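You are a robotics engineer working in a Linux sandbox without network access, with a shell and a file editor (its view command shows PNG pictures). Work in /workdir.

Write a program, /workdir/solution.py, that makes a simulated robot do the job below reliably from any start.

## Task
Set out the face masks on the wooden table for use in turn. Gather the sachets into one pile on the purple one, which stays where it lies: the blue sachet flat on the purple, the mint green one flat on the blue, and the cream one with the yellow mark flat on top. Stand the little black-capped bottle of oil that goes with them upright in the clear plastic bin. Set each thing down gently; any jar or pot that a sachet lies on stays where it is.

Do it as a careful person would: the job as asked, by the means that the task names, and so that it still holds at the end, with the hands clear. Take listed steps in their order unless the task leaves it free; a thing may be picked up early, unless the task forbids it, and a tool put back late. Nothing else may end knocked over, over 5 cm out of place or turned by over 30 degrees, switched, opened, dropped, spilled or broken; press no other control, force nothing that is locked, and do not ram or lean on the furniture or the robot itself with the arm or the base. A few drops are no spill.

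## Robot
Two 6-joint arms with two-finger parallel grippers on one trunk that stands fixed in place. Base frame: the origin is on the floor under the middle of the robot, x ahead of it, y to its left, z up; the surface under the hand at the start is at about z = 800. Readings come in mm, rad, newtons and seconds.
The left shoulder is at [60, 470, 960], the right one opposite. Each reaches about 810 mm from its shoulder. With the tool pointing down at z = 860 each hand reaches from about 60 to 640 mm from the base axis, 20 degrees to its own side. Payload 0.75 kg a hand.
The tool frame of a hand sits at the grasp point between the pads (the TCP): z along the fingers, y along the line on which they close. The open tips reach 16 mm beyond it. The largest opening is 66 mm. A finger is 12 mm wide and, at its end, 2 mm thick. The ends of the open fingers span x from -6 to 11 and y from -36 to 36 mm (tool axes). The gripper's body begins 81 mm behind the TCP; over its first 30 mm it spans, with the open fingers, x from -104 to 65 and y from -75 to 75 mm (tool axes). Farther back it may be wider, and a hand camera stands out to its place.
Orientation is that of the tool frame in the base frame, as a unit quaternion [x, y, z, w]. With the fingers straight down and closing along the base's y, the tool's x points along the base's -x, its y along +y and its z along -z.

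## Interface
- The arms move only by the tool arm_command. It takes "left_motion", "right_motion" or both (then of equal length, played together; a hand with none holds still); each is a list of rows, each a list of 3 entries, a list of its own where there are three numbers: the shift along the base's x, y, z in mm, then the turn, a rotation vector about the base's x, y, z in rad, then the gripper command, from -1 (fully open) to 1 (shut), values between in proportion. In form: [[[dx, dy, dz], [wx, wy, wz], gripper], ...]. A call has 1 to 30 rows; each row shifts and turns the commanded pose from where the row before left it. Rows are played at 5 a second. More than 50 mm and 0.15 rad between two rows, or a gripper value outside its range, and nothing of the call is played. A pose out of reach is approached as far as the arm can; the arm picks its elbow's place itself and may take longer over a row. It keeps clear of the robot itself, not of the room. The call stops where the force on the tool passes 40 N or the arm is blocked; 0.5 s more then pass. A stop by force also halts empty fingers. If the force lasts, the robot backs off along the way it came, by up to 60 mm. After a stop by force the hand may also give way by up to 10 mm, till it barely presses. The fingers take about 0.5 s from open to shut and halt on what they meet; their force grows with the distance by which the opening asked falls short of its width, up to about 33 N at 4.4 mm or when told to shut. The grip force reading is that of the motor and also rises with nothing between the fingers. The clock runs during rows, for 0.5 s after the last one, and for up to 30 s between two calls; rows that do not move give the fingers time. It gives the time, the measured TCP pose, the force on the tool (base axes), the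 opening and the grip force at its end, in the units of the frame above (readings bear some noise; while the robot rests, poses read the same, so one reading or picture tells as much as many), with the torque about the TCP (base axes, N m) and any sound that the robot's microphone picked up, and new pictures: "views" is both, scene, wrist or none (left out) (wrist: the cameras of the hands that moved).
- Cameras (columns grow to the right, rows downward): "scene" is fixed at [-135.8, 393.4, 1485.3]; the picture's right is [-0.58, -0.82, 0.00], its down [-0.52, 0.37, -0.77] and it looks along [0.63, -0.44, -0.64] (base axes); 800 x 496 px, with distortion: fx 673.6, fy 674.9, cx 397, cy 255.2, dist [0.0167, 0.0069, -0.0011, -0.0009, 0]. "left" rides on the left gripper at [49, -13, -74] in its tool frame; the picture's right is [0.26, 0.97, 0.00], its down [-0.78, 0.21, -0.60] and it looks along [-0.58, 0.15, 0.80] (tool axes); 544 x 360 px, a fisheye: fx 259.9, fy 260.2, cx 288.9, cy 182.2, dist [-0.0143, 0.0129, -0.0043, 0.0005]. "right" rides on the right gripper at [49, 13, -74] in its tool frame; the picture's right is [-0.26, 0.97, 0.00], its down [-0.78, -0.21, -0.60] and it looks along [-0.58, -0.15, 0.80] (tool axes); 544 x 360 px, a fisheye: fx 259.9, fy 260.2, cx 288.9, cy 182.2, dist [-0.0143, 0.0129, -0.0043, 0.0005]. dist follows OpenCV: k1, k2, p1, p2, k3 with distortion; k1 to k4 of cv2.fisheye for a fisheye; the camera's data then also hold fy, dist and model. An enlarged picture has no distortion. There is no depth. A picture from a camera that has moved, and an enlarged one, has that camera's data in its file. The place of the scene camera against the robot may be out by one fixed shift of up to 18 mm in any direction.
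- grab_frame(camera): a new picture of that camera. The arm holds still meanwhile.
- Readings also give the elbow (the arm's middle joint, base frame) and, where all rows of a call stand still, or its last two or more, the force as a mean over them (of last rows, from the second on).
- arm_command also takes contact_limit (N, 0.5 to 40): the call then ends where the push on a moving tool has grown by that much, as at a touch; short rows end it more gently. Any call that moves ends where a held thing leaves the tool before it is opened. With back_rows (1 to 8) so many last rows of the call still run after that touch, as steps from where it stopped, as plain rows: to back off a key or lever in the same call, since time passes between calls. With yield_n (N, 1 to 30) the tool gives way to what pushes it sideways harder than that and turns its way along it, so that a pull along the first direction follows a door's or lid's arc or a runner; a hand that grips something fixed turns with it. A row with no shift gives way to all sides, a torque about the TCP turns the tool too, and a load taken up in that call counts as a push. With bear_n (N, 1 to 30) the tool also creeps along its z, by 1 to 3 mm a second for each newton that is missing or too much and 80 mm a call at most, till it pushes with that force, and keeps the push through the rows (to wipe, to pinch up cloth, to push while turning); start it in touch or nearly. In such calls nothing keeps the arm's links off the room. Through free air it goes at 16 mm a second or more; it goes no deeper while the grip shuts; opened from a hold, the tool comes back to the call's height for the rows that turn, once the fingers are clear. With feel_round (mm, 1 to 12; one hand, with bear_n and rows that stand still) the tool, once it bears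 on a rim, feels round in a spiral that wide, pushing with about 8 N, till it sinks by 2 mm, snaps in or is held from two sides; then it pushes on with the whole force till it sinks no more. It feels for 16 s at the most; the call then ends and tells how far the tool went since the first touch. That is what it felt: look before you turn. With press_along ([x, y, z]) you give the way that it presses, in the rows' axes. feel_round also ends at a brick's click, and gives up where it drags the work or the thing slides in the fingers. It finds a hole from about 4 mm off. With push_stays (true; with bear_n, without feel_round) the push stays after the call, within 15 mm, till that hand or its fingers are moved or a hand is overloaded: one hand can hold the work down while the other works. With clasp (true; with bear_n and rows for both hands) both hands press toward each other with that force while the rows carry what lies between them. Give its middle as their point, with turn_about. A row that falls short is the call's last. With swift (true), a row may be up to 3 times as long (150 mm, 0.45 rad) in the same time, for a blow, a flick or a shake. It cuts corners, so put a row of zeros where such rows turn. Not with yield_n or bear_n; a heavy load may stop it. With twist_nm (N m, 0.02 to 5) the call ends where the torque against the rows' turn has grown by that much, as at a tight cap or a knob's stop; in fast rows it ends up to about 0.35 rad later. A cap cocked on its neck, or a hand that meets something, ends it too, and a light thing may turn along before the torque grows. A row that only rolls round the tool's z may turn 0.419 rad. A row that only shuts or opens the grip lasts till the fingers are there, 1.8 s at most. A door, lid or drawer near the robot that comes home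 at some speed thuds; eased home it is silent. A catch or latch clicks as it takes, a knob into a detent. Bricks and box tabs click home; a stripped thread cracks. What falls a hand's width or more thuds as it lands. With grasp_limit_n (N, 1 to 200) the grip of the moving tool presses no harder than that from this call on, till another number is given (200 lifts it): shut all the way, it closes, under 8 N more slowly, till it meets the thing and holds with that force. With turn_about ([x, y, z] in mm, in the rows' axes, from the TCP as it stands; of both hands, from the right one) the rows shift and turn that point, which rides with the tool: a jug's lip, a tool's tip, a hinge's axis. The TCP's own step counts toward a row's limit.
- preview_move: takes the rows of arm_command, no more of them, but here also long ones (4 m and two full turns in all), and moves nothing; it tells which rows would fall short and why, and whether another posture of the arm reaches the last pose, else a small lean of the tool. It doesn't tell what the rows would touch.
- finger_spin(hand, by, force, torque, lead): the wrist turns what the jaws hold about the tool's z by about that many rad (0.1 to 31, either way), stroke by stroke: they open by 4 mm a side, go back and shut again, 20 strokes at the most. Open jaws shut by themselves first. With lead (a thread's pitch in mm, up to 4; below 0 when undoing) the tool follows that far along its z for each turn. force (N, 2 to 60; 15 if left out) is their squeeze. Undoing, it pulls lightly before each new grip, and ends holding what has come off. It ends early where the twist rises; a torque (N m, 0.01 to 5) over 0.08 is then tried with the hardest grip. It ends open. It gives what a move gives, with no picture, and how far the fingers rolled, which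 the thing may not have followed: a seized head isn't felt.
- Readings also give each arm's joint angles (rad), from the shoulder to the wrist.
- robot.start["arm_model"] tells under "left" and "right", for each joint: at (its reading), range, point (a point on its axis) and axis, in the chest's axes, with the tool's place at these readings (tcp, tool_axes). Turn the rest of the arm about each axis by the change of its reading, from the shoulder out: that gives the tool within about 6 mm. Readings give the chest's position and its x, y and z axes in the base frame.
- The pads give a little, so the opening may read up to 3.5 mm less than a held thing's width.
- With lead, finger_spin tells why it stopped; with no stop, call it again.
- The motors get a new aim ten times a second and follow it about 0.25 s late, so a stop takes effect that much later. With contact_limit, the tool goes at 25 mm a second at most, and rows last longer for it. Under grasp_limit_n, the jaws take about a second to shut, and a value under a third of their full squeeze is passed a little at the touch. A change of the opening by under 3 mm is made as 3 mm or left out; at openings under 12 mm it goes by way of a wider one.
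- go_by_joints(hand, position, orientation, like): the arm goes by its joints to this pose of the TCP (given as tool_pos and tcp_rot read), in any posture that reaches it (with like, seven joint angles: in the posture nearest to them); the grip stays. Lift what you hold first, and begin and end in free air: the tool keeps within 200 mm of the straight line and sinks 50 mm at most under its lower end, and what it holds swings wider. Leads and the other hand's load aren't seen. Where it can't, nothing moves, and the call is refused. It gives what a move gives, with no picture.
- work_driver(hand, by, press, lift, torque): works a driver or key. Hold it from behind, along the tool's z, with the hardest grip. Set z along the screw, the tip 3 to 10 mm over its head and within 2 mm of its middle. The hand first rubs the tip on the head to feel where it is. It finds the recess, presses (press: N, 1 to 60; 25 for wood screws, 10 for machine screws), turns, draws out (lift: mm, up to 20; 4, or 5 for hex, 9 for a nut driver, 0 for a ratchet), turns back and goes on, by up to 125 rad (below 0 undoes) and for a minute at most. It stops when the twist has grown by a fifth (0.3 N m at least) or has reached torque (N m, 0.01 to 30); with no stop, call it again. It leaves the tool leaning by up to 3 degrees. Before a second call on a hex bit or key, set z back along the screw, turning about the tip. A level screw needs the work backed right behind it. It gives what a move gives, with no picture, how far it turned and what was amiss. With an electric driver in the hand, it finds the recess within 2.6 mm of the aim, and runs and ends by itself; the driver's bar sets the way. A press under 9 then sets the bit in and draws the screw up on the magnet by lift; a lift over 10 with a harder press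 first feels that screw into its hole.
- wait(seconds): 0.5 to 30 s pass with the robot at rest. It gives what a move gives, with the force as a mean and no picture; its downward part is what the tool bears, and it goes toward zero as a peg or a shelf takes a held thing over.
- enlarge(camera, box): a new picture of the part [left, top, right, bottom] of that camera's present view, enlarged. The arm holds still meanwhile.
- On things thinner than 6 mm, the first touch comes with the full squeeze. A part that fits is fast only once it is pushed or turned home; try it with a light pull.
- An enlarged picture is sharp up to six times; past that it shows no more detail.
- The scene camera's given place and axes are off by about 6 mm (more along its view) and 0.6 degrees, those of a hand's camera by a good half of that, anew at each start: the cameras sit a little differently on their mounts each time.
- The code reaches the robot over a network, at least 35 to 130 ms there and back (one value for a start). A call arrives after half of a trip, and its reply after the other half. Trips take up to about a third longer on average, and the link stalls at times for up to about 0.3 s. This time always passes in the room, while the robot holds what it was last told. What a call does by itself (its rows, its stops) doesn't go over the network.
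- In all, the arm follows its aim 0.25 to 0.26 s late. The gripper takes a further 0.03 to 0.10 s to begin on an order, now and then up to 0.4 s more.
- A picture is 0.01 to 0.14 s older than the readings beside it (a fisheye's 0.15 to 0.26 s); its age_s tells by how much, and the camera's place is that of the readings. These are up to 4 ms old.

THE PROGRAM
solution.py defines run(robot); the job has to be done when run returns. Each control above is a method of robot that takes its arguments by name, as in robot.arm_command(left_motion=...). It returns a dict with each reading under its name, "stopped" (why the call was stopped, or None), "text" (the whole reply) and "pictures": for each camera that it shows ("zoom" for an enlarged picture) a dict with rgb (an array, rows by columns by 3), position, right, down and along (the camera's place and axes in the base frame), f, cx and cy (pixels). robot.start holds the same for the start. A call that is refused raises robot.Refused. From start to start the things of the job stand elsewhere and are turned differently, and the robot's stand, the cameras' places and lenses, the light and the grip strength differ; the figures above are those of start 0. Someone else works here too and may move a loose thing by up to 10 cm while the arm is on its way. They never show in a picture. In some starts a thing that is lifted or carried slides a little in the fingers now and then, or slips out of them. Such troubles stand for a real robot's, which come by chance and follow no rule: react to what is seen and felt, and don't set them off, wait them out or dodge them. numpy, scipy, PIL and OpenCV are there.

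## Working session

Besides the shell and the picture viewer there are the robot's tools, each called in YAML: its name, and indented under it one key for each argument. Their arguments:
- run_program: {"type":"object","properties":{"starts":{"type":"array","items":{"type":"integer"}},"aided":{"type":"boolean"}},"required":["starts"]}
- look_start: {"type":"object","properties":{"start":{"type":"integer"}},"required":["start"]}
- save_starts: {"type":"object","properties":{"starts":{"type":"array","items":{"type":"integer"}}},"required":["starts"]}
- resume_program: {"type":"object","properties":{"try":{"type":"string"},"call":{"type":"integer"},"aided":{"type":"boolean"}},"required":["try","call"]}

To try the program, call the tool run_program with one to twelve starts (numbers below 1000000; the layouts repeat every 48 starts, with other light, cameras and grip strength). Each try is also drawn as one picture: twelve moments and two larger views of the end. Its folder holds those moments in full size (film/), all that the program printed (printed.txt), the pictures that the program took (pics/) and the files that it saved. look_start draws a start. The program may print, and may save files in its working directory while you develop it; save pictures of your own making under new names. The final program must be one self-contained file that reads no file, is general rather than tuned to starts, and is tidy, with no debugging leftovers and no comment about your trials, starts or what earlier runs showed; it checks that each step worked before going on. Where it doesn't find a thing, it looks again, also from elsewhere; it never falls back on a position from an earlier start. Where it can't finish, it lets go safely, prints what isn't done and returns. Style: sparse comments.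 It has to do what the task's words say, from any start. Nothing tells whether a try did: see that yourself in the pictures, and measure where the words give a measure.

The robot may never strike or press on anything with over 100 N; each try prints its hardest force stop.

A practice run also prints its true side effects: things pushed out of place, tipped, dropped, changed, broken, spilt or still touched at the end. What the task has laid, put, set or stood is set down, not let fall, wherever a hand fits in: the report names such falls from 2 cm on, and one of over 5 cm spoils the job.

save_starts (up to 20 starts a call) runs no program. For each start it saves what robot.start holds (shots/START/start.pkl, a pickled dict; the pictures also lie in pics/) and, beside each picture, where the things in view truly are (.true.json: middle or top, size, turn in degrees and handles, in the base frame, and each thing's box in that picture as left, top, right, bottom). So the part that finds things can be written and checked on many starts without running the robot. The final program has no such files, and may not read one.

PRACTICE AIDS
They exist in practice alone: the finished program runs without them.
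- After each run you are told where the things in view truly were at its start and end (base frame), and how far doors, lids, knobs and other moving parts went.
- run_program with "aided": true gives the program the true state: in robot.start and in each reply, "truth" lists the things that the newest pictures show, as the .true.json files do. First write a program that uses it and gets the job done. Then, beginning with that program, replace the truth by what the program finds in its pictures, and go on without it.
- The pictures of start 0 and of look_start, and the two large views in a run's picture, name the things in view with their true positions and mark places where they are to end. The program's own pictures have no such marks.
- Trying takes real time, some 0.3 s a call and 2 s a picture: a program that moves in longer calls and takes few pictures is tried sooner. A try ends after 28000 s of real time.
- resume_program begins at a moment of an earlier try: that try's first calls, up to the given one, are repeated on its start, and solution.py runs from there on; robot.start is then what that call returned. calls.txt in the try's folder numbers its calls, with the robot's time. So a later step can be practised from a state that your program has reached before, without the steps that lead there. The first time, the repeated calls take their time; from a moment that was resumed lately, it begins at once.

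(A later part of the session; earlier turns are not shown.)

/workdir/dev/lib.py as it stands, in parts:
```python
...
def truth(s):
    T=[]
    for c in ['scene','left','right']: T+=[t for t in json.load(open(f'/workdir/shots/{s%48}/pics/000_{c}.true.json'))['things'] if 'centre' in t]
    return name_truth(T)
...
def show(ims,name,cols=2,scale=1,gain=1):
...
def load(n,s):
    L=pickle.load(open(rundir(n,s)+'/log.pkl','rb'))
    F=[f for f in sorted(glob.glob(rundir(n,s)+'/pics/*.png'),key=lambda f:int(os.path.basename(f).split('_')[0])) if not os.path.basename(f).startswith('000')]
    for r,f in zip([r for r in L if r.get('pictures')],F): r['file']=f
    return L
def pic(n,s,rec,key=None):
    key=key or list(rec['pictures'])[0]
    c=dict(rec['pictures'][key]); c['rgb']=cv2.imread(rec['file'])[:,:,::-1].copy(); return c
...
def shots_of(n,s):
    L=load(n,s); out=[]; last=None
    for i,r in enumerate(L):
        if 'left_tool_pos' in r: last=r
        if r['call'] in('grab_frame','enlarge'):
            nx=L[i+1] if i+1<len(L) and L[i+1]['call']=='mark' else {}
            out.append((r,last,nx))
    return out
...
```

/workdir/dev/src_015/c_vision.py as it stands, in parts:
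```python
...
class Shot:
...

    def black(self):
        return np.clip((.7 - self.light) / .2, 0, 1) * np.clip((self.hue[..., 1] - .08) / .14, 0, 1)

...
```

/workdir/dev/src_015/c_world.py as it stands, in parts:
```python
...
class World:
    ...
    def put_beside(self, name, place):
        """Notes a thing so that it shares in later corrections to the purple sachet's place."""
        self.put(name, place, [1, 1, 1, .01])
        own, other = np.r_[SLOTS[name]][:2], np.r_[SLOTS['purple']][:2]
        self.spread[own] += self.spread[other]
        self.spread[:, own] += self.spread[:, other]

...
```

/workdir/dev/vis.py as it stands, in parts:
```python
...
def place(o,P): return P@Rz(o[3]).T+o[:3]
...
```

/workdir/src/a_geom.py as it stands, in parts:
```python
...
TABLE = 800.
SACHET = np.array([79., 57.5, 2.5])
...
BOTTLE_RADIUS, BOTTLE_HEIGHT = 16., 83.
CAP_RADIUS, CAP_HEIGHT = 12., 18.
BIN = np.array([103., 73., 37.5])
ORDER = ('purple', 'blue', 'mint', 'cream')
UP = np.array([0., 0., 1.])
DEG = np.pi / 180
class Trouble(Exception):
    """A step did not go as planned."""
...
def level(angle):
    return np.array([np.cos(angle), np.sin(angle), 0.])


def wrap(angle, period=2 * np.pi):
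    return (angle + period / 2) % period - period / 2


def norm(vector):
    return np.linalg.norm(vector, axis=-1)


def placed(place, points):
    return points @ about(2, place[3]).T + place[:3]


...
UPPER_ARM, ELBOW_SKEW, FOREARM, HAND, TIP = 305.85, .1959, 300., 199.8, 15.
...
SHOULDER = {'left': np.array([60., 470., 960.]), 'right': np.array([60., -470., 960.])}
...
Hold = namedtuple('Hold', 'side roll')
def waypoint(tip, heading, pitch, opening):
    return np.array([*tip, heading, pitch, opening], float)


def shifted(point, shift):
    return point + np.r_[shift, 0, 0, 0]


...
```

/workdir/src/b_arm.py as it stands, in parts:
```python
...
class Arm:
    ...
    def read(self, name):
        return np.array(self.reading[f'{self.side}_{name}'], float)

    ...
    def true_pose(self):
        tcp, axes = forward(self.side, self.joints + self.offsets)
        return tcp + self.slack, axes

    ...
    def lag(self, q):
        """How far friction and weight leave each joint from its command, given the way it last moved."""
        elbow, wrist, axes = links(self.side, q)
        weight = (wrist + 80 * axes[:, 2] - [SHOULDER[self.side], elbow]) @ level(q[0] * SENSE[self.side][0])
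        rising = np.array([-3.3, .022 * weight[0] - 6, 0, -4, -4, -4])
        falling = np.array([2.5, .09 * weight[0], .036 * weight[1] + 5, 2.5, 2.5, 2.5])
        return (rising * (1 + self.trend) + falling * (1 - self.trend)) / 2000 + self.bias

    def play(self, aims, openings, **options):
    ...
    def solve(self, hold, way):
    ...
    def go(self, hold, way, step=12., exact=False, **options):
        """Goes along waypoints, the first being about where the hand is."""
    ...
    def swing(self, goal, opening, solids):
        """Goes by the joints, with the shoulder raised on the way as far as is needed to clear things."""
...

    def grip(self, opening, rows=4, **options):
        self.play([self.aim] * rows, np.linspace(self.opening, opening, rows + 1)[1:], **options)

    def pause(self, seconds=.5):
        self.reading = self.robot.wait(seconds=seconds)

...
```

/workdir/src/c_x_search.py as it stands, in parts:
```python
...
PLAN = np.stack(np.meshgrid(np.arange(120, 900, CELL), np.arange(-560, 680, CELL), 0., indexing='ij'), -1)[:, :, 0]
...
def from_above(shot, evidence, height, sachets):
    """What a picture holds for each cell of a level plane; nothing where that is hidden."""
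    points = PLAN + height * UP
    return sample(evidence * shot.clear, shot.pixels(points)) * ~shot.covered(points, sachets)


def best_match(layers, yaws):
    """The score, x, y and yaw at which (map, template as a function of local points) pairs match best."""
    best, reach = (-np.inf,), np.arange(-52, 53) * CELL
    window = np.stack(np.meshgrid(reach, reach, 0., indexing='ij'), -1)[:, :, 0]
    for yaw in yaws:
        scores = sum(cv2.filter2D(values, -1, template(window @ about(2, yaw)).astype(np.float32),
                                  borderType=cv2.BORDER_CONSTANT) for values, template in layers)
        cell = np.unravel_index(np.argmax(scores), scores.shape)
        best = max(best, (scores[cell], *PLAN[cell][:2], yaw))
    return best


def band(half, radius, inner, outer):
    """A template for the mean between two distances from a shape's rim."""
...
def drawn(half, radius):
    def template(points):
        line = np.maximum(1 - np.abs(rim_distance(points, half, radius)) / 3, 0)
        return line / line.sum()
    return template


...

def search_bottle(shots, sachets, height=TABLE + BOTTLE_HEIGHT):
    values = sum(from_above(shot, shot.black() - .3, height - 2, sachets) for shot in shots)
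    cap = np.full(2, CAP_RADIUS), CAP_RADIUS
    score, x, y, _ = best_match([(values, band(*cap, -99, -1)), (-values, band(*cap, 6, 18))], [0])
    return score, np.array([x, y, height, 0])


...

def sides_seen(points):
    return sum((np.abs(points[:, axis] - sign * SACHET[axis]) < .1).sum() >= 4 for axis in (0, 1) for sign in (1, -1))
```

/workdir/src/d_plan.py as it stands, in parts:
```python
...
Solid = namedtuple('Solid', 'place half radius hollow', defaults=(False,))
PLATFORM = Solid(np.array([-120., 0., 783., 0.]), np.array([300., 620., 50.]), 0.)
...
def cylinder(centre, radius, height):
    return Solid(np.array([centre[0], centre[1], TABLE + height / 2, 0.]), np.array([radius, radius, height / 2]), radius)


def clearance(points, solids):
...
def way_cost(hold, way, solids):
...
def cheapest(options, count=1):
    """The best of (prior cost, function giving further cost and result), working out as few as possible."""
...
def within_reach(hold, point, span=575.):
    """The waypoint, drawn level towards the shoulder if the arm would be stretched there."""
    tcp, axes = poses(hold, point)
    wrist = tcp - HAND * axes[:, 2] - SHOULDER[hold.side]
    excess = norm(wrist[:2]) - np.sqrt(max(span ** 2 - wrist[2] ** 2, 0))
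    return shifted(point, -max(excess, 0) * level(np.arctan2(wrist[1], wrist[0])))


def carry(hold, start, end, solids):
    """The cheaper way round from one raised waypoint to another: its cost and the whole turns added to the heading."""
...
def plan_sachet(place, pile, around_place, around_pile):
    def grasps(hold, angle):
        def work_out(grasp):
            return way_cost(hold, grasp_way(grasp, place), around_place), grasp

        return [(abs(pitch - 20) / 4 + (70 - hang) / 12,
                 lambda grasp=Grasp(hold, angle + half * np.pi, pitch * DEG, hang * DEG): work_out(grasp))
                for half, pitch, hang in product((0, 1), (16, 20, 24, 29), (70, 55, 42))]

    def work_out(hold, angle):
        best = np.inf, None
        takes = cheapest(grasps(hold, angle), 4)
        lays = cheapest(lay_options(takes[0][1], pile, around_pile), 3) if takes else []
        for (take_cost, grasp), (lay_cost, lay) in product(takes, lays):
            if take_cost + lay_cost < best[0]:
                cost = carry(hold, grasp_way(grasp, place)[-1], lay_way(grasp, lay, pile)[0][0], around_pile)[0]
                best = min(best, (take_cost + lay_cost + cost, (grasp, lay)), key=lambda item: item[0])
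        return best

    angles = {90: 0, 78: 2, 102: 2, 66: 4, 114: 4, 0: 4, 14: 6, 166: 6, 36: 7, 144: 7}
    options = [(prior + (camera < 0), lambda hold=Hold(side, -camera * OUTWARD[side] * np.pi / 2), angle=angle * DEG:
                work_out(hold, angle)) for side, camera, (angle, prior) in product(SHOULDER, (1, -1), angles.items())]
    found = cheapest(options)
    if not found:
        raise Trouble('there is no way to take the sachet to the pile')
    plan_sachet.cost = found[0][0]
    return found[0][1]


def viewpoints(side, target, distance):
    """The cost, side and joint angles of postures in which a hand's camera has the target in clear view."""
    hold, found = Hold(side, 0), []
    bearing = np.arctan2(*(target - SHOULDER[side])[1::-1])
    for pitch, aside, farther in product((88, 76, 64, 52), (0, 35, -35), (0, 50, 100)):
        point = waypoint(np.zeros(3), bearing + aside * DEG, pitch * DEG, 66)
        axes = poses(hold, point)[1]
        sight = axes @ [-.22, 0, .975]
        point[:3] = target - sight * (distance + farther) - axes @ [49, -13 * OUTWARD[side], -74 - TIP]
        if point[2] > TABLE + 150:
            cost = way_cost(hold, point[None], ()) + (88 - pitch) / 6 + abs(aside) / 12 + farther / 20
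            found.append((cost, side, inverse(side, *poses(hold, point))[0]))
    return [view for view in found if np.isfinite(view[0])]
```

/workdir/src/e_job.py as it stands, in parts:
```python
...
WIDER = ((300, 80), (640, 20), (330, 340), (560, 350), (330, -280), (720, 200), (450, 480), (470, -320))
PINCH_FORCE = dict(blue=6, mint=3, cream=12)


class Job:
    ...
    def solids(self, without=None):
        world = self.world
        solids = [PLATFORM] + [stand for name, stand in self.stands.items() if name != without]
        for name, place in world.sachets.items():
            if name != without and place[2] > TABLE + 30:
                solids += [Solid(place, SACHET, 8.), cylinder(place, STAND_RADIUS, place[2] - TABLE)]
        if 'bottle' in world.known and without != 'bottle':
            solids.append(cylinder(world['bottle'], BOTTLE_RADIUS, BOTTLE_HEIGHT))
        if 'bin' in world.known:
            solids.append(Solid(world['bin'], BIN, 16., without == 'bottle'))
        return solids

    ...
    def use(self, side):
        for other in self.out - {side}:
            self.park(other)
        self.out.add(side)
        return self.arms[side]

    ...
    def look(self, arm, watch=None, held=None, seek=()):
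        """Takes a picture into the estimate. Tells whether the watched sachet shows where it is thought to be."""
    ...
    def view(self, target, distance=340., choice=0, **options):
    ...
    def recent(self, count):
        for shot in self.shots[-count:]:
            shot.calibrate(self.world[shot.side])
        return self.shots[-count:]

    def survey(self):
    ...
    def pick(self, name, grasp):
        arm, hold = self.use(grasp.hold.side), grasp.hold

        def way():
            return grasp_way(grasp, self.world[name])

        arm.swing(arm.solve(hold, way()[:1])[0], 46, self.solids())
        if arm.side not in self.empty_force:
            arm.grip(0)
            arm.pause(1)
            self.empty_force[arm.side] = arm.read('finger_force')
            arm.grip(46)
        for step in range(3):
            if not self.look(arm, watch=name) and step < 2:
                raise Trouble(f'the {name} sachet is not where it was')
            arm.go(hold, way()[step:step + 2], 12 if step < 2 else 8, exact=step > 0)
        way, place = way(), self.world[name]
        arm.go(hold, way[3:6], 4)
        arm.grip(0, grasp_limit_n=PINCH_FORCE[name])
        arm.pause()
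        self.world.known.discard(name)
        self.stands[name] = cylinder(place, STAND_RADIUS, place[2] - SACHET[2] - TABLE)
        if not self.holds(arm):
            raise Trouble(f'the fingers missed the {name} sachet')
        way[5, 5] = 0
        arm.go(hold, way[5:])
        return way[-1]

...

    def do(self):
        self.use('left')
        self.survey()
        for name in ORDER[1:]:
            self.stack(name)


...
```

View /workdir/view/a.png

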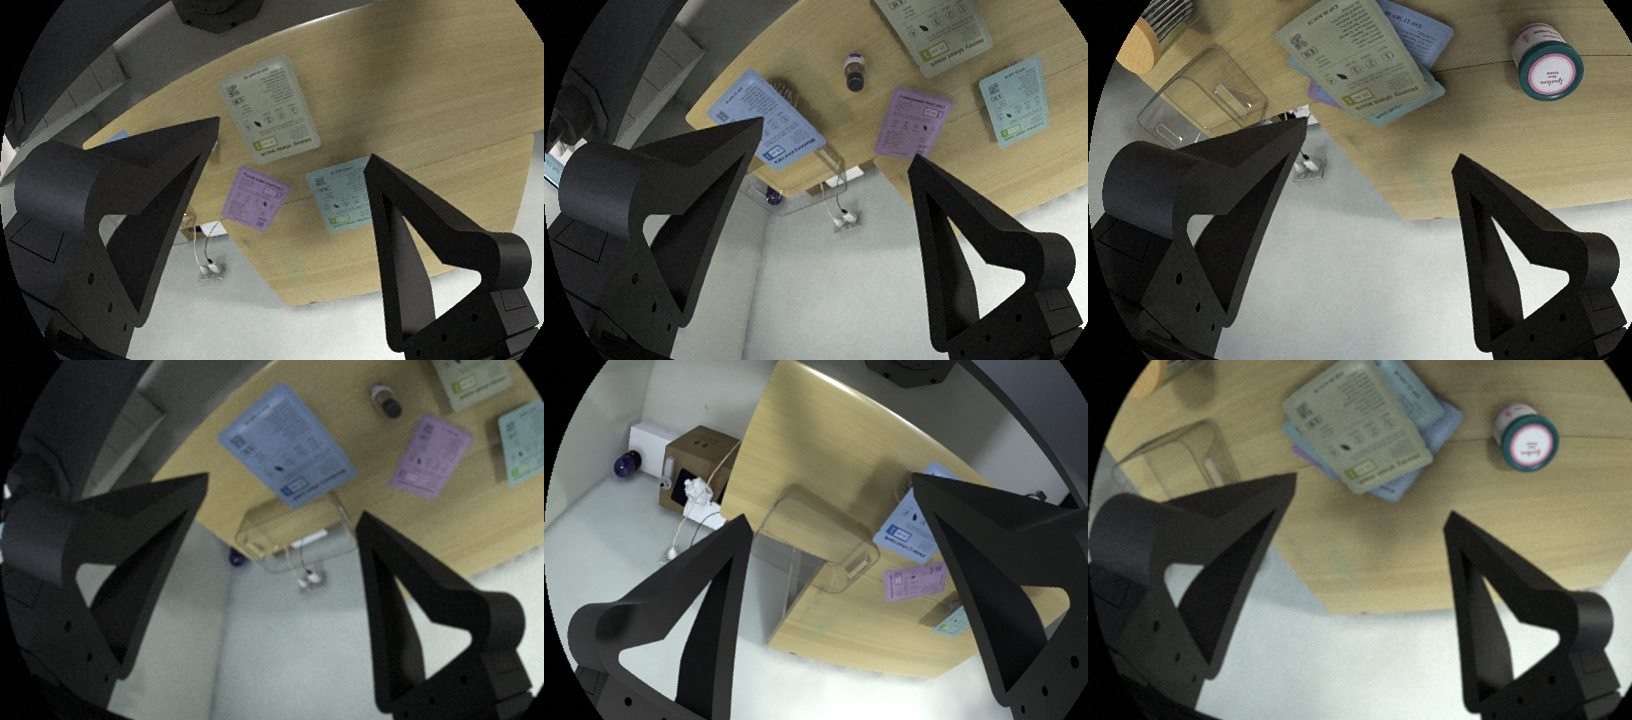

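```bash
cd /workdir; cp -r src dev/src_019; python - <<'E'
import re
p='src/c_x_search.py'; s=open(p).read()
s=s.replace('''def best_match(layers, yaws):''','''def around(place, reach):
    return norm(PLAN[..., :2] - place[:2]) < reach


def best_match(layers, yaws, allowed=True):''')
s=s.replace("cell = np.unravel_index(np.argmax(scores), scores.shape)","cell = np.unravel_index(np.argmax(np.where(allowed, scores, -np.inf)), scores.shape)")
a=s.index('def search_bottle'); b=s.index('def sides_seen')
s=s[:a]+'''def search_bottle(shots, sachets, allowed=True, foot=TABLE):
    """Both ends of the black cap are matched, so that a slanted view doesn't shift it."""
    values = np.mean([from_above(shot, shot.black() - .3, foot + BOTTLE_HEIGHT - depth, sachets)
                      for shot in shots for depth in (1, CAP_HEIGHT - 2)], 0)
    cap = np.full(2, CAP_RADIUS), CAP_RADIUS
    score, x, y, _ = best_match([(values, band(*cap, -99, -1)), (-values, band(*cap, 3, 14))], [0], allowed)
    return score, np.array([x, y, foot, 0])


def search_bin(shots, sachets, allowed=True):
    lines = [(shot, shot.lines(sachets)) for shot in shots]
    layers = [(np.mean([from_above(*pair, TABLE + height, sachets) for pair in lines], 0), drawn(half, 16))
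              for height, half in ((2 * BIN[2] - 3, BIN - 1), (BIN_FLOOR, BIN - 10))]
    rough = best_match(layers, np.arange(0, 180, 3) * DEG, allowed)[3]
    score, x, y, yaw = best_match(layers, rough + np.arange(-2, 3) * DEG, allowed)
    return score, np.array([x, y, TABLE + BIN[2], yaw])


'''+s[b:]
open(p,'w').write(s)
p='src/a_geom.py'; s=open(p).read()
s=s.replace("BIN = np.array([103., 73., 37.5])","BIN, BIN_FLOOR = np.array([103., 73., 37.5]), 3.")
open(p,'w').write(s)
p='src/d_plan.py'; s=open(p).read()
s=s.replace("    plan_sachet.cost = found[0][0]\n","")
s=s.replace('''def viewpoints(''','''Reach = namedtuple('Reach', 'hold heading pitch offset')
GRIP_HEIGHT = 36.


def bottle_way(reach, place):
    """Waypoints straight down to where the fingers are round a bottle that stands at an offset from a place."""
    along = level(reach.heading) * np.cos(reach.pitch) - UP * np.sin(reach.pitch)
    grip = waypoint(placed(place, reach.offset) + GRIP_HEIGHT * UP + TIP * along, reach.heading, reach.pitch, 58)
    return np.array([within_reach(reach.hold, shifted(grip, 140 * UP)), shifted(grip, 82 * UP), grip])


def reach_options(hold, pitch, place, offsets, solids):
    def work_out(reach):
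        return way_cost(hold, bottle_way(reach, place), solids), reach

    bearing = np.arctan2(*(place[:3] - SHOULDER[hold.side])[1::-1])
    return [(abs(aside) / 25 + norm(offset) / 8, lambda reach=Reach(hold, bearing + aside * DEG, pitch, offset): work_out(reach))
            for aside, offset in product(range(-90, 91, 15), offsets)]


ON_THE_SPOT = np.zeros((1, 3))
IN_THE_BIN = np.array([[x, y, 0.] for x in (0, -25, 25, -50, 50) for y in (0, -25, 25)])


def plan_bottle(foot, goal, offsets, solids):
    def work_out(hold, pitch):
        takes = cheapest(reach_options(hold, pitch, foot, ON_THE_SPOT, solids))
        sets = cheapest(reach_options(hold, pitch, goal, offsets, solids)) if takes else []
        if not sets:
            return np.inf, None
        (take_cost, take), (set_cost, put) = takes[0], sets[0]
        cost = carry(hold, bottle_way(take, foot)[0], bottle_way(put, goal)[0], solids)[0]
        return take_cost + set_cost + cost, (take, put)

    found = cheapest([((85 - pitch) / 8 + roll, lambda hold=Hold(side, roll), pitch=pitch * DEG: work_out(hold, pitch))
                      for side, roll, pitch in product(SHOULDER, (0, np.pi, ), (85, 72, 60, 50, 42, 35, 28))])
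    return found[0][1] if found else None


def viewpoints(''')
open(p,'w').write(s)
E
cat > dev/tb.py <<'E'
exec(open('/workdir/dev/lib.py').read())
from multiprocessing import Pool
def one(s):
    W=truth(s); out='%2d'%s; t0=time.time(); rng=np.random.default_rng(s)
    sol=[PLATFORM,Solid(W['bin'],BIN,16.,True),Solid(W['purple']+[0,0,8,0],np.array([90,90,10.]),60.)]+[cylinder(W[k],37,W[k][2]-802.5) for k in ORDER[1:]]
    goal=np.r_[W['bin'][:2],803,W['bin'][3]]
    for k in range(4):
        while True:
            foot=np.r_[W['bottle'][:2],800,0]+(k>0)*np.r_[level(rng.uniform(0,7))*rng.uniform(50,100),0]
            if k==0 or clearance(foot[:3]+[[0,0,5],[0,0,40]],sol)>22: break
        r=plan_bottle(foot,goal,IN_THE_BIN,sol)
        if r is None: out+=' | NONE'; continue
        a,b=r; c=way_cost(a.hold,bottle_way(a,foot),sol),way_cost(a.hold,bottle_way(b,goal),sol)
        out+=' | %s%d p%d'%(a.hold.side[0],a.hold.roll>0,round(a.pitch/DEG))+(' h%+d>%+d o%d c%d,%d'%(a.heading/DEG,b.heading/DEG,norm(b.offset),*c) if k==0 else '')
    return out
if __name__=='__main__':
    with Pool(2) as p:
        for o in p.imap(one,[int(a) for a in sys.argv[1:]] or range(48)): print(o,flush=True)
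E
export OMP_NUM_THREADS=1 OPENBLAS_NUM_THREADS=1; time python dev/tb.py
```

```text
 0 | r0 p72 h+57>+7 o0 c3,0 | NONE | r0 p85 | r0 p85
 1 | r0 p72 h+56>+2 o0 c0,0 | r0 p60 | r0 p85 | r0 p72
 2 | r0 p72 h+57>+6 o0 c3,0 | r0 p60 | r0 p85 | r0 p50
 3 | r0 p72 h+61>+10 o0 c0,0 | r0 p72 | r0 p60 | r0 p85
 4 | r0 p60 h+53>+2 o0 c0,5 | r0 p85 | r0 p60 | r0 p72
 5 | r0 p85 h+57>+44 o0 c0,0 | r0 p85 | r0 p72 | r0 p85
 6 | r0 p50 h+60>+93 o25 c0,5 | r0 p50 | NONE | NONE
 7 | r0 p85 h+31>+31 o0 c0,2 | r0 p85 | r0 p85 | r0 p85
 8 | r0 p50 h+60>+82 o25 c0,5 | NONE | r0 p50 | r0 p60
 9 | r0 p72 h+42>+5 o0 c1,0 | r0 p85 | NONE | r0 p72
10 | NONE | NONE | NONE | NONE
11 | r0 p50 h+56>+81 o25 c4,6 | NONE | NONE | NONE
12 | r0 p85 h+23>+13 o0 c0,0 | r0 p85 | r0 p85 | r0 p85
13 | r0 p50 h+60>+76 o25 c0,5 | NONE | NONE | NONE
14 | r0 p60 h+58>-6 o0 c0,5 | NONE | r0 p85 | r0 p72
15 | r0 p85 h+59>+59 o0 c0,0 | r0 p72 | r0 p85 | r0 p85
16 | r0 p72 h+57>+3 o0 c6,0 | r0 p50 | r0 p85 | NONE
17 | r0 p85 h+56>+15 o0 c0,0 | r0 p85 | r0 p72 | r0 p85
18 | r0 p60 h+59>+20 o0 c0,5 | r0 p50 | NONE | r0 p85
19 | r0 p85 h+58>+16 o0 c0,0 | r0 p85 | r0 p85 | r0 p85
20 | r0 p85 h+58>+46 o0 c0,0 | r0 p72 | r0 p85 | r0 p60
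21 | r0 p72 h+57>+7 o0 c7,0 | r0 p60 | r0 p72 | NONE
22 | r0 p85 h+59>+33 o0 c0,0 | r0 p72 | r0 p85 | r0 p85
23 | r0 p85 h+57>+0 o0 c0,0 | r0 p72 | r0 p72 | r0 p85
24 | r0 p85 h+59>+6 o0 c0,1 | r1 p85 | r1 p85 | r0 p72
25 | r0 p72 h+55>+16 o0 c0,0 | r0 p60 | r0 p60 | NONE
26 | r0 p50 h+61>+87 o25 c5,5 | NONE | NONE | NONE
27 | r0 p72 h+56>+17 o0 c0,0 | r0 p50 | r0 p50 | r0 p60
28 | r0 p85 h+51>+6 o0 c0,0 | r0 p85 | r0 p85 | r0 p85
29 | r0 p60 h+53>+0 o0 c0,5 | r0 p72 | r0 p50 | r0 p72
30 | r0 p85 h+58>+76 o0 c0,0 | r0 p72 | r0 p85 | r0 p85
31 | r0 p85 h+59>+76 o0 c0,0 | NONE | r0 p85 | r0 p85
32 | r0 p60 h+59>+7 o0 c2,5 | r0 p60 | NONE | r0 p50
33 | r0 p85 h+54>+16 o0 c1,0 | r0 p72 | r0 p85 | r0 p85
34 | r0 p50 h+56>+83 o25 c7,10 | r0 p60 | r0 p60 | NONE
35 | r0 p85 h+64>+77 o0 c0,0 | r0 p85 | r0 p85 | r0 p85
36 | l0 p72 h-46>-5 o25 c0,5 | l0 p72 | l0 p60 | l0 p72
37 | r0 p60 h+57>-12 o0 c0,5 | r0 p50 | r0 p60 | r0 p50
38 | r0 p72 h+57>+5 o0 c3,0 | NONE | r0 p50 | r0 p60
39 | r0 p85 h+57>+64 o0 c0,0 | r0 p72 | r0 p85 | r0 p72
40 | r0 p85 h+50>+7 o0 c0,0 | r0 p85 | NONE | r0 p85
41 | r0 p85 h+51>+24 o0 c0,0 | r0 p72 | r0 p85 | r0 p85
42 | r0 p50 h+61>-7 o25 c9,5 | NONE | NONE | NONE
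43 | NONE | NONE | NONE | r0 p60
44 | r0 p60 h+53>+65 o0 c0,7 | r0 p60 | NONE | NONE
45 | r0 p85 h+59>+20 o0 c0,0 | r0 p85 | r0 p85 | r0 p85
46 | r0 p60 h+59>+5 o0 c0,5 | NONE | r0 p50 | r0 p72
47 | r0 p50 h+66>-17 o25 c16,5 | r0 p50 | NONE | r0 p50
real	1m42.969s
user	3m18.635s
sys	0m0.191s
```

```bash
cd /workdir; python - <<'E'
p='src/d_plan.py'; s=open(p).read()
a=s.index('def plan_bottle'); b=s.index('def viewpoints')
s=s[:a]+'''def plan_bottle(foot, goal, offsets, solids):
    """The cost of taking the bottle to a goal, and the reaches at both ends."""
    def work_out(hold, pitch):
        takes = cheapest(reach_options(hold, pitch, foot, ON_THE_SPOT, solids))
        puts = cheapest(reach_options(hold, pitch, goal, offsets, solids)) if takes else []
        if not puts:
            return np.inf, None
        (take_cost, take), (put_cost, put) = takes[0], puts[0]
        cost = carry(hold, bottle_way(take, foot)[0], bottle_way(put, goal)[0], solids)[0]
        return take_cost + put_cost + cost, (take, put)

    found = cheapest([((85 - pitch) / 8 + roll, lambda hold=Hold(side, roll), pitch=pitch * DEG: work_out(hold, pitch))
                      for side, roll, pitch in product(SHOULDER, (0, np.pi), (85, 72, 60, 50, 40))])
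    return found[0] if found else (np.inf, None)


def plan_relay(foot, goal, spots, solids):
    """A free spot at which one hand can leave the bottle for the other, with the cost and the first hand's reaches."""
    def work_out(spot):
        cost, reaches = plan_bottle(foot, spot, ON_THE_SPOT, solids)
        if np.isfinite(cost):
            cost += plan_bottle(spot, goal, IN_THE_BIN, solids)[0]
        return cost, (reaches, spot)

    room = np.array([clearance(spot + [[0, 0, 5], [0, 0, 45]], solids) for spot in spots])
    spots, room = spots[room > 38], room[room > 38]
    stretch = np.maximum(*(norm(spots - shoulder) for shoulder in SHOULDER.values()))
    options = [(0, lambda spot=np.r_[spots[i], 0]: work_out(spot)) for i in np.argsort(stretch - 4 * room)[:24:4]]
    found = cheapest(options)
    return found[0] if found else (np.inf, (None, None))


'''+s[b:]
open(p,'w').write(s)

p='src/c_vision.py'; s=open(p).read()
s=s.replace('''    def black(self):''','''    def wood(self):
        return (norm(cv2.blur(self.hue, (3, 3))) < .12).astype(np.float32)

    def black(self):''')
open(p,'w').write(s)

p='src/c_x_search.py'; s=open(p).read()
s=s.replace('''def sides_seen''','''def bare_table(shots, sachets):
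    """Spots round which the pictures show the table's wood."""
    wood = np.max([from_above(shot, shot.wood(), TABLE, sachets) for shot in shots], 0)
    return PLAN[::6, ::6][cv2.blur(wood, (31, 31))[::6, ::6] > .97] + TABLE * UP


def sides_seen''')
open(p,'w').write(s)

p='src/b_arm.py'; s=open(p).read()
s=s.replace('''    def grip(self''','''    def shift(self, vector, step, **options):
        """Moves straight on from the last command, whatever the arm's lag."""
        (tcp, axes), count = self.aim, int(norm(vector) / step) + 1
        self.play([(tcp + vector * t, axes) for t in np.arange(1, count + 1) / count], [self.opening] * count, **options)

    def grip(self''')
open(p,'w').write(s)

p='src/e_job.py'; s=open(p).read()
s=s.replace("PINCH_FORCE = dict(blue=6, mint=3, cream=12)\n","")
s=s.replace("arm.grip(0, grasp_limit_n=PINCH_FORCE[name])","arm.grip(0)")
s=s.replace('''        if 'bottle' in world.known and''','''        if 'purple' in world.known:
            solids.append(Solid(world['purple'], SACHET + [12, 12, 5 * len(self.piled)], 30.)) if without == 'bottle' else None
        if 'bottle' in world.known and''')
s=s.replace('''    def do(self):''','''    # ---- the bottle

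    def find_bottle(self):
        """Looks round where the bottle last stood till two views agree."""
        last, found = self.world['bottle'], [self.world['bottle']]
        for attempt, offset in enumerate(np.r_[[[0, 0]] * 2, 80 * np.array([[1, 0], [0, 1], [-1, 0], [0, -1]])]):
            self.view([*found[-1][:2] + offset, TABLE + 70], 300, 2 * attempt)
            score, place = search_bottle(self.recent(1), self.world.sachets, around(last, 140))
            print('bot %.2f' % score, (place - last)[:2], end=' ')
            if score > .5:
                if min(norm(place - other) for other in found) < 10:
                    return self.world.put_beside('bottle', place)
                found.append(place)
        raise Trouble('the bottle is not to be seen standing')

    def find_bin(self):
        """Looks at the bin from three places at a time till two such rounds agree."""
        for attempt in range(4):
            last = self.world['bin']
            for step, offset in enumerate(([0, 0, 0], [45, 45, 0], [0, -60, 0])):
                self.view(last[:3] + offset, 300, 2 * attempt + step)
            score, place = search_bin(self.recent(3), self.world.sachets, around(last, 140))
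            print('bin %.2f' % score, (place - last)[[0, 1, 3]], end=' ')
            self.world.put_beside('bin', place)
            if norm(place - last) < 14 and abs(wrap(place[3] - last[3], np.pi)) < 8 * DEG:
                return
        raise Trouble('the bin is not to be made out')

    def bin_floor(self):
        return self.world['bin'] + [0, 0, BIN_FLOOR - BIN[2], 0]

    def take_bottle(self, reach):
        arm, hold = self.use(reach.hold.side), reach.hold
        arm.swing(arm.solve(hold, bottle_way(reach, self.world['bottle'])[:1])[0], 58, self.solids())
        for step in range(2):
            self.look(arm)
            score, place = search_bottle(self.recent(1), self.world.sachets, around(self.world['bottle'], 20))
            print('hov %.2f' % score, (place - self.world['bottle'])[:2], end=' ')
            if score < .5:
                raise Trouble('the bottle is not where it was')
            self.world.put_beside('bottle', place)
            way = bottle_way(reach, place)
            arm.go(hold, way[step:step + 2], 8, exact=True)
        arm.grip(BOTTLE_RADIUS * 2 + 6)
        arm.grip(0)
        arm.pause()
        print('w %.1f f %.0f' % (arm.read('width'), arm.read('finger_force')), end=' ')
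        way[:, 5] = 0
        arm.go(hold, way[::-1], 10)
        print('w %.1f' % arm.read('width'), end=' ')
        return way[0]

    def put_bottle(self, reach, goal, raised):
        arm, hold = self.arms[reach.hold.side], reach.hold
        way = bottle_way(reach, goal)
        way[:, 5] = 0
        arm.go(hold, carry(hold, raised, way[0], self.solids('bottle'))[1], 15)
        self.look(arm)
        score, place = search_bin(self.recent(1), self.world.sachets, around(self.world['bin'], 140))
        print('over %.2f' % score, (place - self.world['bin'])[[0, 1, 3]], 'w %.1f' % arm.read('width'), end=' ')
        arm.go(hold, [way[0], way[1], shifted(way[2], 30 * UP)], 8, exact=True)
        floor = way[2][2] + TIP * np.sin(reach.pitch)
        try:
            arm.shift(-36 * UP, 3, contact_limit=8)
        except Trouble:
            print('touch', end=' ')
        print('dz %.1f' % (arm.true_pose()[0][2] - floor), arm.read('ft_force'), end=' ')
        arm.opening = 0
        arm.grip(26, 1)
        arm.grip(54, 6)
        arm.shift(100 * UP, 8)
        self.world.put_beside('bottle', np.r_[placed(goal, reach.offset), 0])

    def stand_bottle(self):
        self.find_bin()
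        while True:
            self.find_bottle()
            foot, goal, solids = self.world['bottle'], self.bin_floor(), self.solids('bottle')
            cost, reaches = plan_bottle(foot, goal, IN_THE_BIN, solids)
            relay = False
            if cost > 22:
                spots = bare_table(self.recent(len(self.shots)), self.world.sachets)
                relay_cost, first = plan_relay(foot, goal, spots, solids)
                if relay_cost < cost:
                    (reaches, goal), relay = first, True
            if reaches is None:
                raise Trouble('there is no way to take the bottle to the bin')
            print('\\n', reaches[0].hold.side, round(reaches[0].pitch / DEG), 'relay' * relay, end=' ')
            self.put_bottle(reaches[1], goal, self.take_bottle(reaches[0]))
            if not relay:
                break
        self.view(self.world['bottle'][:3] + 70 * UP, 300)
        score, place = search_bottle(self.recent(1), self.world.sachets, around(self.world['bottle'], 90), goal[2])
        print('end %.2f' % score, (place - self.world['bottle'])[:2])

    def do(self):''')
open(p,'w').write(s)
E
cat > dev/only_bottle.py <<'E'


def _do(self):
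    self.use('left'); self.survey(); self.stand_bottle()
Job.do=_do
E
dev/mk.sh dev/only_bottle.py
```

```text
(no output)
```

run_program:
  starts: [2,6,10,43,12,14]

```text
start 2: the program ran to its end; ended at 101 s after 56 calls; force stops 0; side effects: none; picture: runs/020_start2/film.png
truly, at the start (base frame, mm): oil dropper bottle middle [400.0, 64.0, 840.0], turned -90.0 degrees; face mask sachet middle [370.0, -76.0, 897.0], turned -90.0 degrees; face mask sachet middle [552.0, 138.0, 802.0], turned 91.0 degrees; face mask sachet middle [580.0, 274.0, 855.0], turned -90.0 degrees; face mask sachet middle [380.0, 204.0, 855.0], turned -90.0 degrees; cotton bud pot middle [370.0, -76.0, 847.0], turned -90.0 degrees; lid middle [400.0, 64.0, 874.0], turned -90.0 degrees; clay mask jar middle [380.0, 204.0, 825.0], turned -90.0 degrees; clear organiser bin middle [530.0, -126.0, 837.0], turned 0.0 degrees
truly, at the end (base frame, mm): oil dropper bottle middle [528.0, -128.0, 843.0], turned -143.0 degrees; clear organiser bin top [530.0, -126.0, 803.0], turned 0.0 degrees; face mask sachet middle [370.0, -76.0, 894.0]; face mask sachet middle [552.0, 138.0, 802.0], turned 91.0 degrees; face mask sachet middle [580.0, 274.0, 855.0], turned -90.0 degrees; face mask sachet middle [380.0, 204.0, 855.0], turned -90.0 degrees; lid middle [528.0, -128.0, 877.0], turned -143.0 degrees; clear organiser bin middle [530.0, -126.0, 837.0], turned 0.0 degrees; cotton bud pot middle [370.0, -76.0, 847.0], turned -90.0 degrees
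bin 0.36 [5.   2.5  0.02] bot 0.63 [3.36 4.91] 
 right 60  hov 0.70 [-0.18 -1.67] hov 0.59 [4.96 4.4 ] w 26.9 f 33 w 26.9 over 0.25 [-3.23 -3.02  0.03] w 26.9 dz 17.7 [0.7 0.6 5.8] end 0.76 [-7.8   2.74]

start 6: the program ran to its end; ended at 118 s after 60 calls; force stops 0; side effects: none; picture: runs/020_start6/film.png
truly, at the start (base frame, mm): oil dropper bottle middle [400.0, 124.0, 840.0], turned -90.0 degrees; clear organiser bin top [517.0, -167.0, 803.0], turned 3.0 degrees; face mask sachet middle [370.0, -16.0, 897.0], turned -90.0 degrees; face mask sachet middle [535.0, 188.0, 802.0], turned 83.0 degrees; face mask sachet middle [580.0, 334.0, 855.0], turned -90.0 degrees; face mask sachet middle [380.0, 264.0, 855.0], turned -90.0 degrees; cotton bud pot middle [370.0, -16.0, 847.0], turned -90.0 degrees; clay mask jar middle [380.0, 264.0, 825.0], turned -90.0 degrees; lid middle [400.0, 124.0, 874.0], turned -90.0 degrees; clear organiser bin middle [517.0, -167.0, 837.0], turned 3.0 degrees; face cream jar middle [580.0, 334.0, 825.0], turned -90.0 degrees
truly, at the end (base frame, mm): oil dropper bottle middle [315.0, 104.0, 840.0], turned -100.0 degrees; clear organiser bin top [517.0, -167.0, 803.0], turned 3.0 degrees; face mask sachet middle [370.0, -16.0, 897.0], turned -90.0 degrees; face mask sachet middle [535.0, 188.0, 802.0], turned 83.0 degrees; face mask sachet middle [580.0, 334.0, 855.0], turned -90.0 degrees; face mask sachet middle [380.0, 264.0, 855.0], turned -90.0 degrees; lid middle [315.0, 104.0, 874.0], turned -100.0 degrees; cotton bud pot middle [370.0, -16.0, 847.0], turned -90.0 degrees; clay mask jar middle [380.0, 264.0, 825.0], turned -90.0 degrees; clear organiser bin middle [517.0, -167.0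, 837.0], turned 3.0 degrees; face cream jar middle [580.0, 334.0, 825.0], turned -90.0 degrees
bin 0.48 [0.  2.5 0. ] bot 0.88 [-0.92  1.28] 
 left 85 relay hov 0.86 [ 3.26 -2.42] hov 0.82 [2.84 0.11] w 30.1 f 33 w 30.1 over 0.22 [ 78.34 -21.99  -1.38] w 30.1 touch dz 3.9 [ 3.8 -4.3  2.5] bot 0.90 [2.5 0. ] 
 right 50  hov 0.45 [9.3  1.17] TROUBLE 60 the bottle is not where it was

start 10: the program ran to its end; ended at 55 s after 32 calls; force stops 0; side effects: none; picture: runs/020_start10/film.png
truly, at the start (base frame, mm): oil dropper bottle middle [450.0, 149.0, 840.0], turned -90.0 degrees; clear organiser bin top [581.0, -108.0, 803.0], turned -8.0 degrees; face mask sachet middle [420.0, 9.0, 897.0], turned -90.0 degrees; face mask sachet middle [610.0, 174.0, 802.0], turned -140.0 degrees; face mask sachet middle [630.0, 359.0, 855.0], turned -90.0 degrees; face mask sachet middle [430.0, 289.0, 855.0], turned -90.0 degrees; clay mask jar middle [430.0, 289.0, 825.0], turned -90.0 degrees; cotton bud pot middle [420.0, 9.0, 847.0], turned -90.0 degrees; lid middle [450.0, 149.0, 874.0], turned -90.0 degrees; clear organiser bin middle [581.0, -108.0, 837.0], turned -8.0 degrees
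truly, at the end (base frame, mm): oil dropper bottle middle [450.0, 149.0, 840.0], turned -90.0 degrees; clear organiser bin top [581.0, -108.0, 803.0], turned -8.0 degrees; face mask sachet middle [420.0, 9.0, 897.0], turned -90.0 degrees; face mask sachet middle [610.0, 174.0, 802.0], turned -140.0 degrees; face mask sachet middle [630.0, 359.0, 855.0], turned -90.0 degrees; face mask sachet middle [430.0, 289.0, 855.0], turned -90.0 degrees; lid middle [450.0, 149.0, 874.0], turned -90.0 degrees; cotton bud pot middle [420.0, 9.0, 847.0], turned -90.0 degrees; clear organiser bin middle [581.0, -108.0, 837.0], turned -8.0 degrees; dial middle [0.0, -720.0, 868.0], turned to 0.0 degrees (shut 0.0, open 355.0); kitchen timer middle [0.0, -720.0, 837.0], turned -170.0 degrees
truly, parts that move: dial turns from 0 (shut) to 355 (open) degrees: 0 at the start, 0 to 0 on the way, 0 at the end
bin 0.66 [0. 0. 0.] bot 0.91 [-0.03 -2.15] TROUBLE 32 there is no way to take the bottle to the bin

start 43: the program ran to its end; ended at 52 s after 31 calls; force stops 0; side effects: none; picture: runs/020_start43/film.png
truly, at the start (base frame, mm): oil dropper bottle middle [450.0, 121.0, 840.0], turned -90.0 degrees; clear organiser bin top [592.0, -66.0, 803.0], turned -177.0 degrees; face mask sachet middle [420.0, -19.0, 897.0], turned -90.0 degrees; face mask sachet middle [646.0, 169.0, 802.0], turned -170.0 degrees; face mask sachet middle [630.0, 331.0, 855.0], turned -90.0 degrees; face mask sachet middle [430.0, 261.0, 855.0], turned -90.0 degrees; cotton bud pot middle [420.0, -19.0, 847.0], turned -90.0 degrees; lid middle [450.0, 121.0, 874.0], turned -90.0 degrees; clay mask jar middle [430.0, 261.0, 825.0], turned -90.0 degrees; clear organiser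 bin middle [592.0, -66.0, 837.0], turned -177.0 degrees; face cream jar middle [630.0, 331.0, 825.0], turned -90.0 degrees
truly, at the end (base frame, mm): oil dropper bottle middle [450.0, 121.0, 840.0], turned -90.0 degrees; clear organiser bin top [592.0, -66.0, 803.0], turned -177.0 degrees; face mask sachet middle [420.0, -19.0, 897.0], turned -90.0 degrees; face mask sachet middle [646.0, 169.0, 802.0], turned -170.0 degrees; face mask sachet middle [630.0, 331.0, 855.0], turned -90.0 degrees; face mask sachet middle [430.0, 261.0, 855.0], turned -90.0 degrees; lid middle [450.0, 121.0, 874.0], turned -90.0 degrees; cotton bud pot middle [420.0, -19.0, 847.0], turned -90.0 degrees; clear organiser bin middle [592.0, -66.0, 837.0], turned -177.0 degrees; clay mask jar middle [430.0, 261.0, 825.0], turned -90.0 degrees
truly, parts that move: dial turns from 0 (shut) to 355 (open) degrees: 0 at the start, 0 to 0 on the way, 0 at the end
bin 0.46 [ 0.  -2.5  0. ] bot 0.62 [2.88 4.18] TROUBLE 31 there is no way to take the bottle to the bin

start 12: the program ran to its end; ended at 93 s after 56 calls; force stops 0; side effects: none; picture: runs/020_start12/film.png
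truly, at the start (base frame, mm): oil dropper bottle middle [400.0, -8.0, 840.0], turned -90.0 degrees; clear organiser bin top [521.0, -216.0, 803.0], turned -11.0 degrees; face mask sachet middle [370.0, -148.0, 897.0], turned -90.0 degrees; face mask sachet middle [520.0, 44.0, 802.0], turned 174.0 degrees; face mask sachet middle [580.0, 202.0, 855.0], turned -90.0 degrees; face mask sachet middle [380.0, 132.0, 855.0], turned -90.0 degrees; cotton bud pot middle [370.0, -148.0, 847.0], turned -90.0 degrees; clay mask jar middle [380.0, 132.0, 825.0], turned -90.0 degrees; lid middle [400.0, -8.0, 874.0], turned -90.0 degrees; clear organiser bin middle [521.0, -216.0, 837.0], turned -11.0 degrees; face cream jar middle [580.0, 202.0, 825.0], turned -90.0 degrees
truly, at the end (base frame, mm): oil dropper bottle middle [524.0, -217.0, 843.0], turned -117.0 degrees; clear organiser bin top [521.0, -216.0, 803.0], turned -11.0 degrees; face mask sachet middle [370.0, -148.0, 897.0], turned -90.0 degrees; face mask sachet middle [520.0, 44.0, 802.0], turned 174.0 degrees; face mask sachet middle [580.0, 202.0, 855.0], turned -90.0 degrees; face mask sachet middle [380.0, 132.0, 855.0], turned -90.0 degrees; lid middle [524.0, -217.0, 877.0], turned -117.0 degrees; clear organiser bin middle [521.0, -216.0, 837.0], turned -11.0 degrees; cotton bud pot middle [370.0, -148.0, 847.0], turned -90.0 degrees
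bin 0.32 [2.5  2.5  0.02] bot 0.76 [1.64 2.02] 
 right 85  hov 0.77 [ 0.28 -0.32] hov 0.81 [0.37 0.14] w 30.8 f 23 w 21.7 over 0.31 [ 1.02 -0.66 -0.02] w 21.7 touch dz 37.3 [-0.1 -1.   1.8] end 0.79 [ 2.81 -0.41]

start 14: the program ran to its end; ended at 51 s after 31 calls; force stops 0; side effects: none; picture: runs/020_start14/film.png
truly, at the start (base frame, mm): oil dropper bottle middle [400.0, 82.0, 840.0], turned -90.0 degrees; clear organiser bin top [516.0, -106.0, 803.0], turned -14.0 degrees; face mask sachet middle [370.0, -58.0, 897.0], turned -90.0 degrees; face mask sachet middle [556.0, 114.0, 802.0], turned 30.0 degrees; face mask sachet middle [580.0, 292.0, 855.0], turned -90.0 degrees; face mask sachet middle [380.0, 222.0, 855.0], turned -90.0 degrees; cotton bud pot middle [370.0, -58.0, 847.0], turned -90.0 degrees; lid middle [400.0, 82.0, 874.0], turned -90.0 degrees; clear organiser bin middle [516.0, -106.0, 837.0], turned -14.0 degrees; clay mask jar middle [380.0, 222.0, 825.0], turned -90.0 degrees
truly, at the end (base frame, mm): oil dropper bottle middle [400.0, 82.0, 840.0], turned -90.0 degrees; clear organiser bin top [516.0, -106.0, 803.0], turned -14.0 degrees; face mask sachet middle [370.0, -58.0, 897.0], turned -90.0 degrees; face mask sachet middle [556.0, 114.0, 802.0], turned 30.0 degrees; face mask sachet middle [580.0, 292.0, 855.0], turned -90.0 degrees; face mask sachet middle [380.0, 222.0, 855.0], turned -90.0 degrees; lid middle [400.0, 82.0, 874.0], turned -90.0 degrees; cotton bud pot middle [370.0, -58.0, 847.0], turned -90.0 degrees; clear organiser bin middle [516.0, -106.0, 837.0], turned -14.0 degrees; clay mask jar middle [380.0, 222.0, 825.0], turned -90.0 degrees
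bin 0.44 [0.   0.   0.02] bot 0.64 [1.45 4.75] TROUBLE 31 there is no way to take the bottle to the bin
```

```bash
cd /workdir; cat > /tmp/v.py <<'E'
exec(open('/workdir/dev/lib.py').read())
ims=[]
for n,s,idx in ((20,2,(-5,-4,-3,-2)),(20,6,(-4,-3,-1)),(20,12,(-3,-2))):
    S=shots_of(n,s)
    for i in idx: ims.append(pic(n,s,S[i][0])['rgb'])
show(ims,'a',3,1,1.3)
for s in (2,12):
  L=load(20,s)
  for r in L[-14:]:
    if 'right_tool_pos' in r: print(r['n'],r['call'],len(r['kw'].get('right_motion',[])),round(r['time'],1),r['right_tool_pos'],r['right_ft_force'],r['right_width'],r['right_finger_force'],r['stopped'],np.sum([x[0] for x in r['kw'].get('right_motion',[[[0,0,0]]])],0))
E
python /tmp/v.py
```

```text
43 wait 0 72.0 [416.3, 64.0, 837.6] [-4.8, -6.4, 3.6] 26.9 33.1 None [0 0 0]
44 arm_command 15 75.6 [408.8, 60.3, 976.6] [-1.2, -1.8, -9.9] 26.9 32.9 None [ -9.48  -7.05 168.92]
45 arm_command 20 80.2 [540.2, -137.2, 977.6] [-13.9, -10.8, -3.9] 26.9 32.6 None [ 134.85 -199.81  -30.04]
46 wait 0 81.3 [540.5, -137.6, 977.7] [-14.9, -12.4, -5.1] 26.9 32.6 None [0 0 0]
48 arm_command 15 86.8 [539.2, -135.1, 863.8] [3.3, 4.1, 5.4] 26.9 32.7 None [  -3.29    2.25 -117.63]
49 arm_command 1 87.6 [540.1, -139.6, 865.8] [18.1, 15.0, -5.2] 26.9 32.7 None [ 4.31 -2.73 26.4 ]
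50 arm_command 13 90.8 [543.2, -138.6, 854.2] [0.7, 0.6, 5.8] 26.9 32.9 None [  0.   0. -36.]
51 arm_command 1 92.1 [543.7, -138.3, 853.6] [-0.5, 0.4, 3.5] 27.5 7.2 None [0. 0. 0.]
52 arm_command 6 94.1 [543.0, -139.6, 852.1] [-7.2, -6.3, 2.2] 53.5 0.0 None [0. 0. 0.]
53 arm_command 13 97.3 [541.2, -142.2, 927.2] [-0.7, -2.2, -10.2] 53.5 0.0 None [  0.   0. 100.]
54 arm_command 11 100.2 [490.4, -182.9, 1079.3] [-1.3, 0.3, -8.8] 63.8 0.0 None [-59.67 -46.29 149.76]
55 wait 0 101.3 [490.1, -182.7, 1080.4] [-1.4, -0.1, -8.4] 63.8 0.0 None [0 0 0]
43 arm_command 16 73.7 [524.9, -216.4, 977.1] [-22.1, -12.6, -7.9] 21.7 23.0 None [ 143.57 -187.68  -15.41]
44 wait 0 74.8 [525.1, -216.5, 977.3] [-20.9, -10.5, -6.2] 21.7 23.0 None [0 0 0]
46 arm_command 15 80.1 [526.9, -216.0, 875.0] [10.7, 7.2, 16.5] 21.7 23.3 None [  -1.65    0.36 -114.99]
47 arm_command 1 80.9 [528.6, -215.6, 874.3] [11.5, 6.0, 18.2] 21.7 23.3 None [-1.76  1.58 -5.47]
48 arm_command 1 81.7 [528.6, -215.5, 874.2] [15.3, 7.2, 20.3] 21.7 22.8 None [-3.07 -0.12 -4.61]
49 arm_command 13 83.2 [529.3, -215.0, 874.6] [-0.1, -1.0, 1.8] 22.0 23.4 stopped in row 5 (right hand): the force on the tool changed by as much as was asked; the commanded pose now lies on the row's line, as far along as the tool got [  0.   0. -36.]
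50 arm_command 1 84.1 [528.5, -215.0, 874.6] [-9.4, -5.1, -2.0] 25.9 0.2 None [0. 0. 0.]
51 arm_command 6 85.9 [528.6, -214.9, 874.6] [0.6, 0.2, 0.7] 53.9 0.1 None [0. 0. 0.]
52 arm_command 13 89.1 [529.3, -214.5, 956.0] [0.2, -0.5, -8.7] 53.9 0.0 None [  0.   0. 100.]
53 go_by_joints 0 89.9 [527.7, -215.7, 969.7] [-22.1, -13.8, -6.2] 53.9 0.1 None [0 0 0]
54 arm_command 6 91.7 [472.6, -260.6, 1079.2] [16.8, 9.8, 9.2] 63.7 0.0 None [-60.86 -49.06 121.4 ]
55 wait 0 92.8 [471.9, -261.0, 1078.6] [17.9, 9.6, 8.1] 63.7 0.0 None [0 0 0]
```

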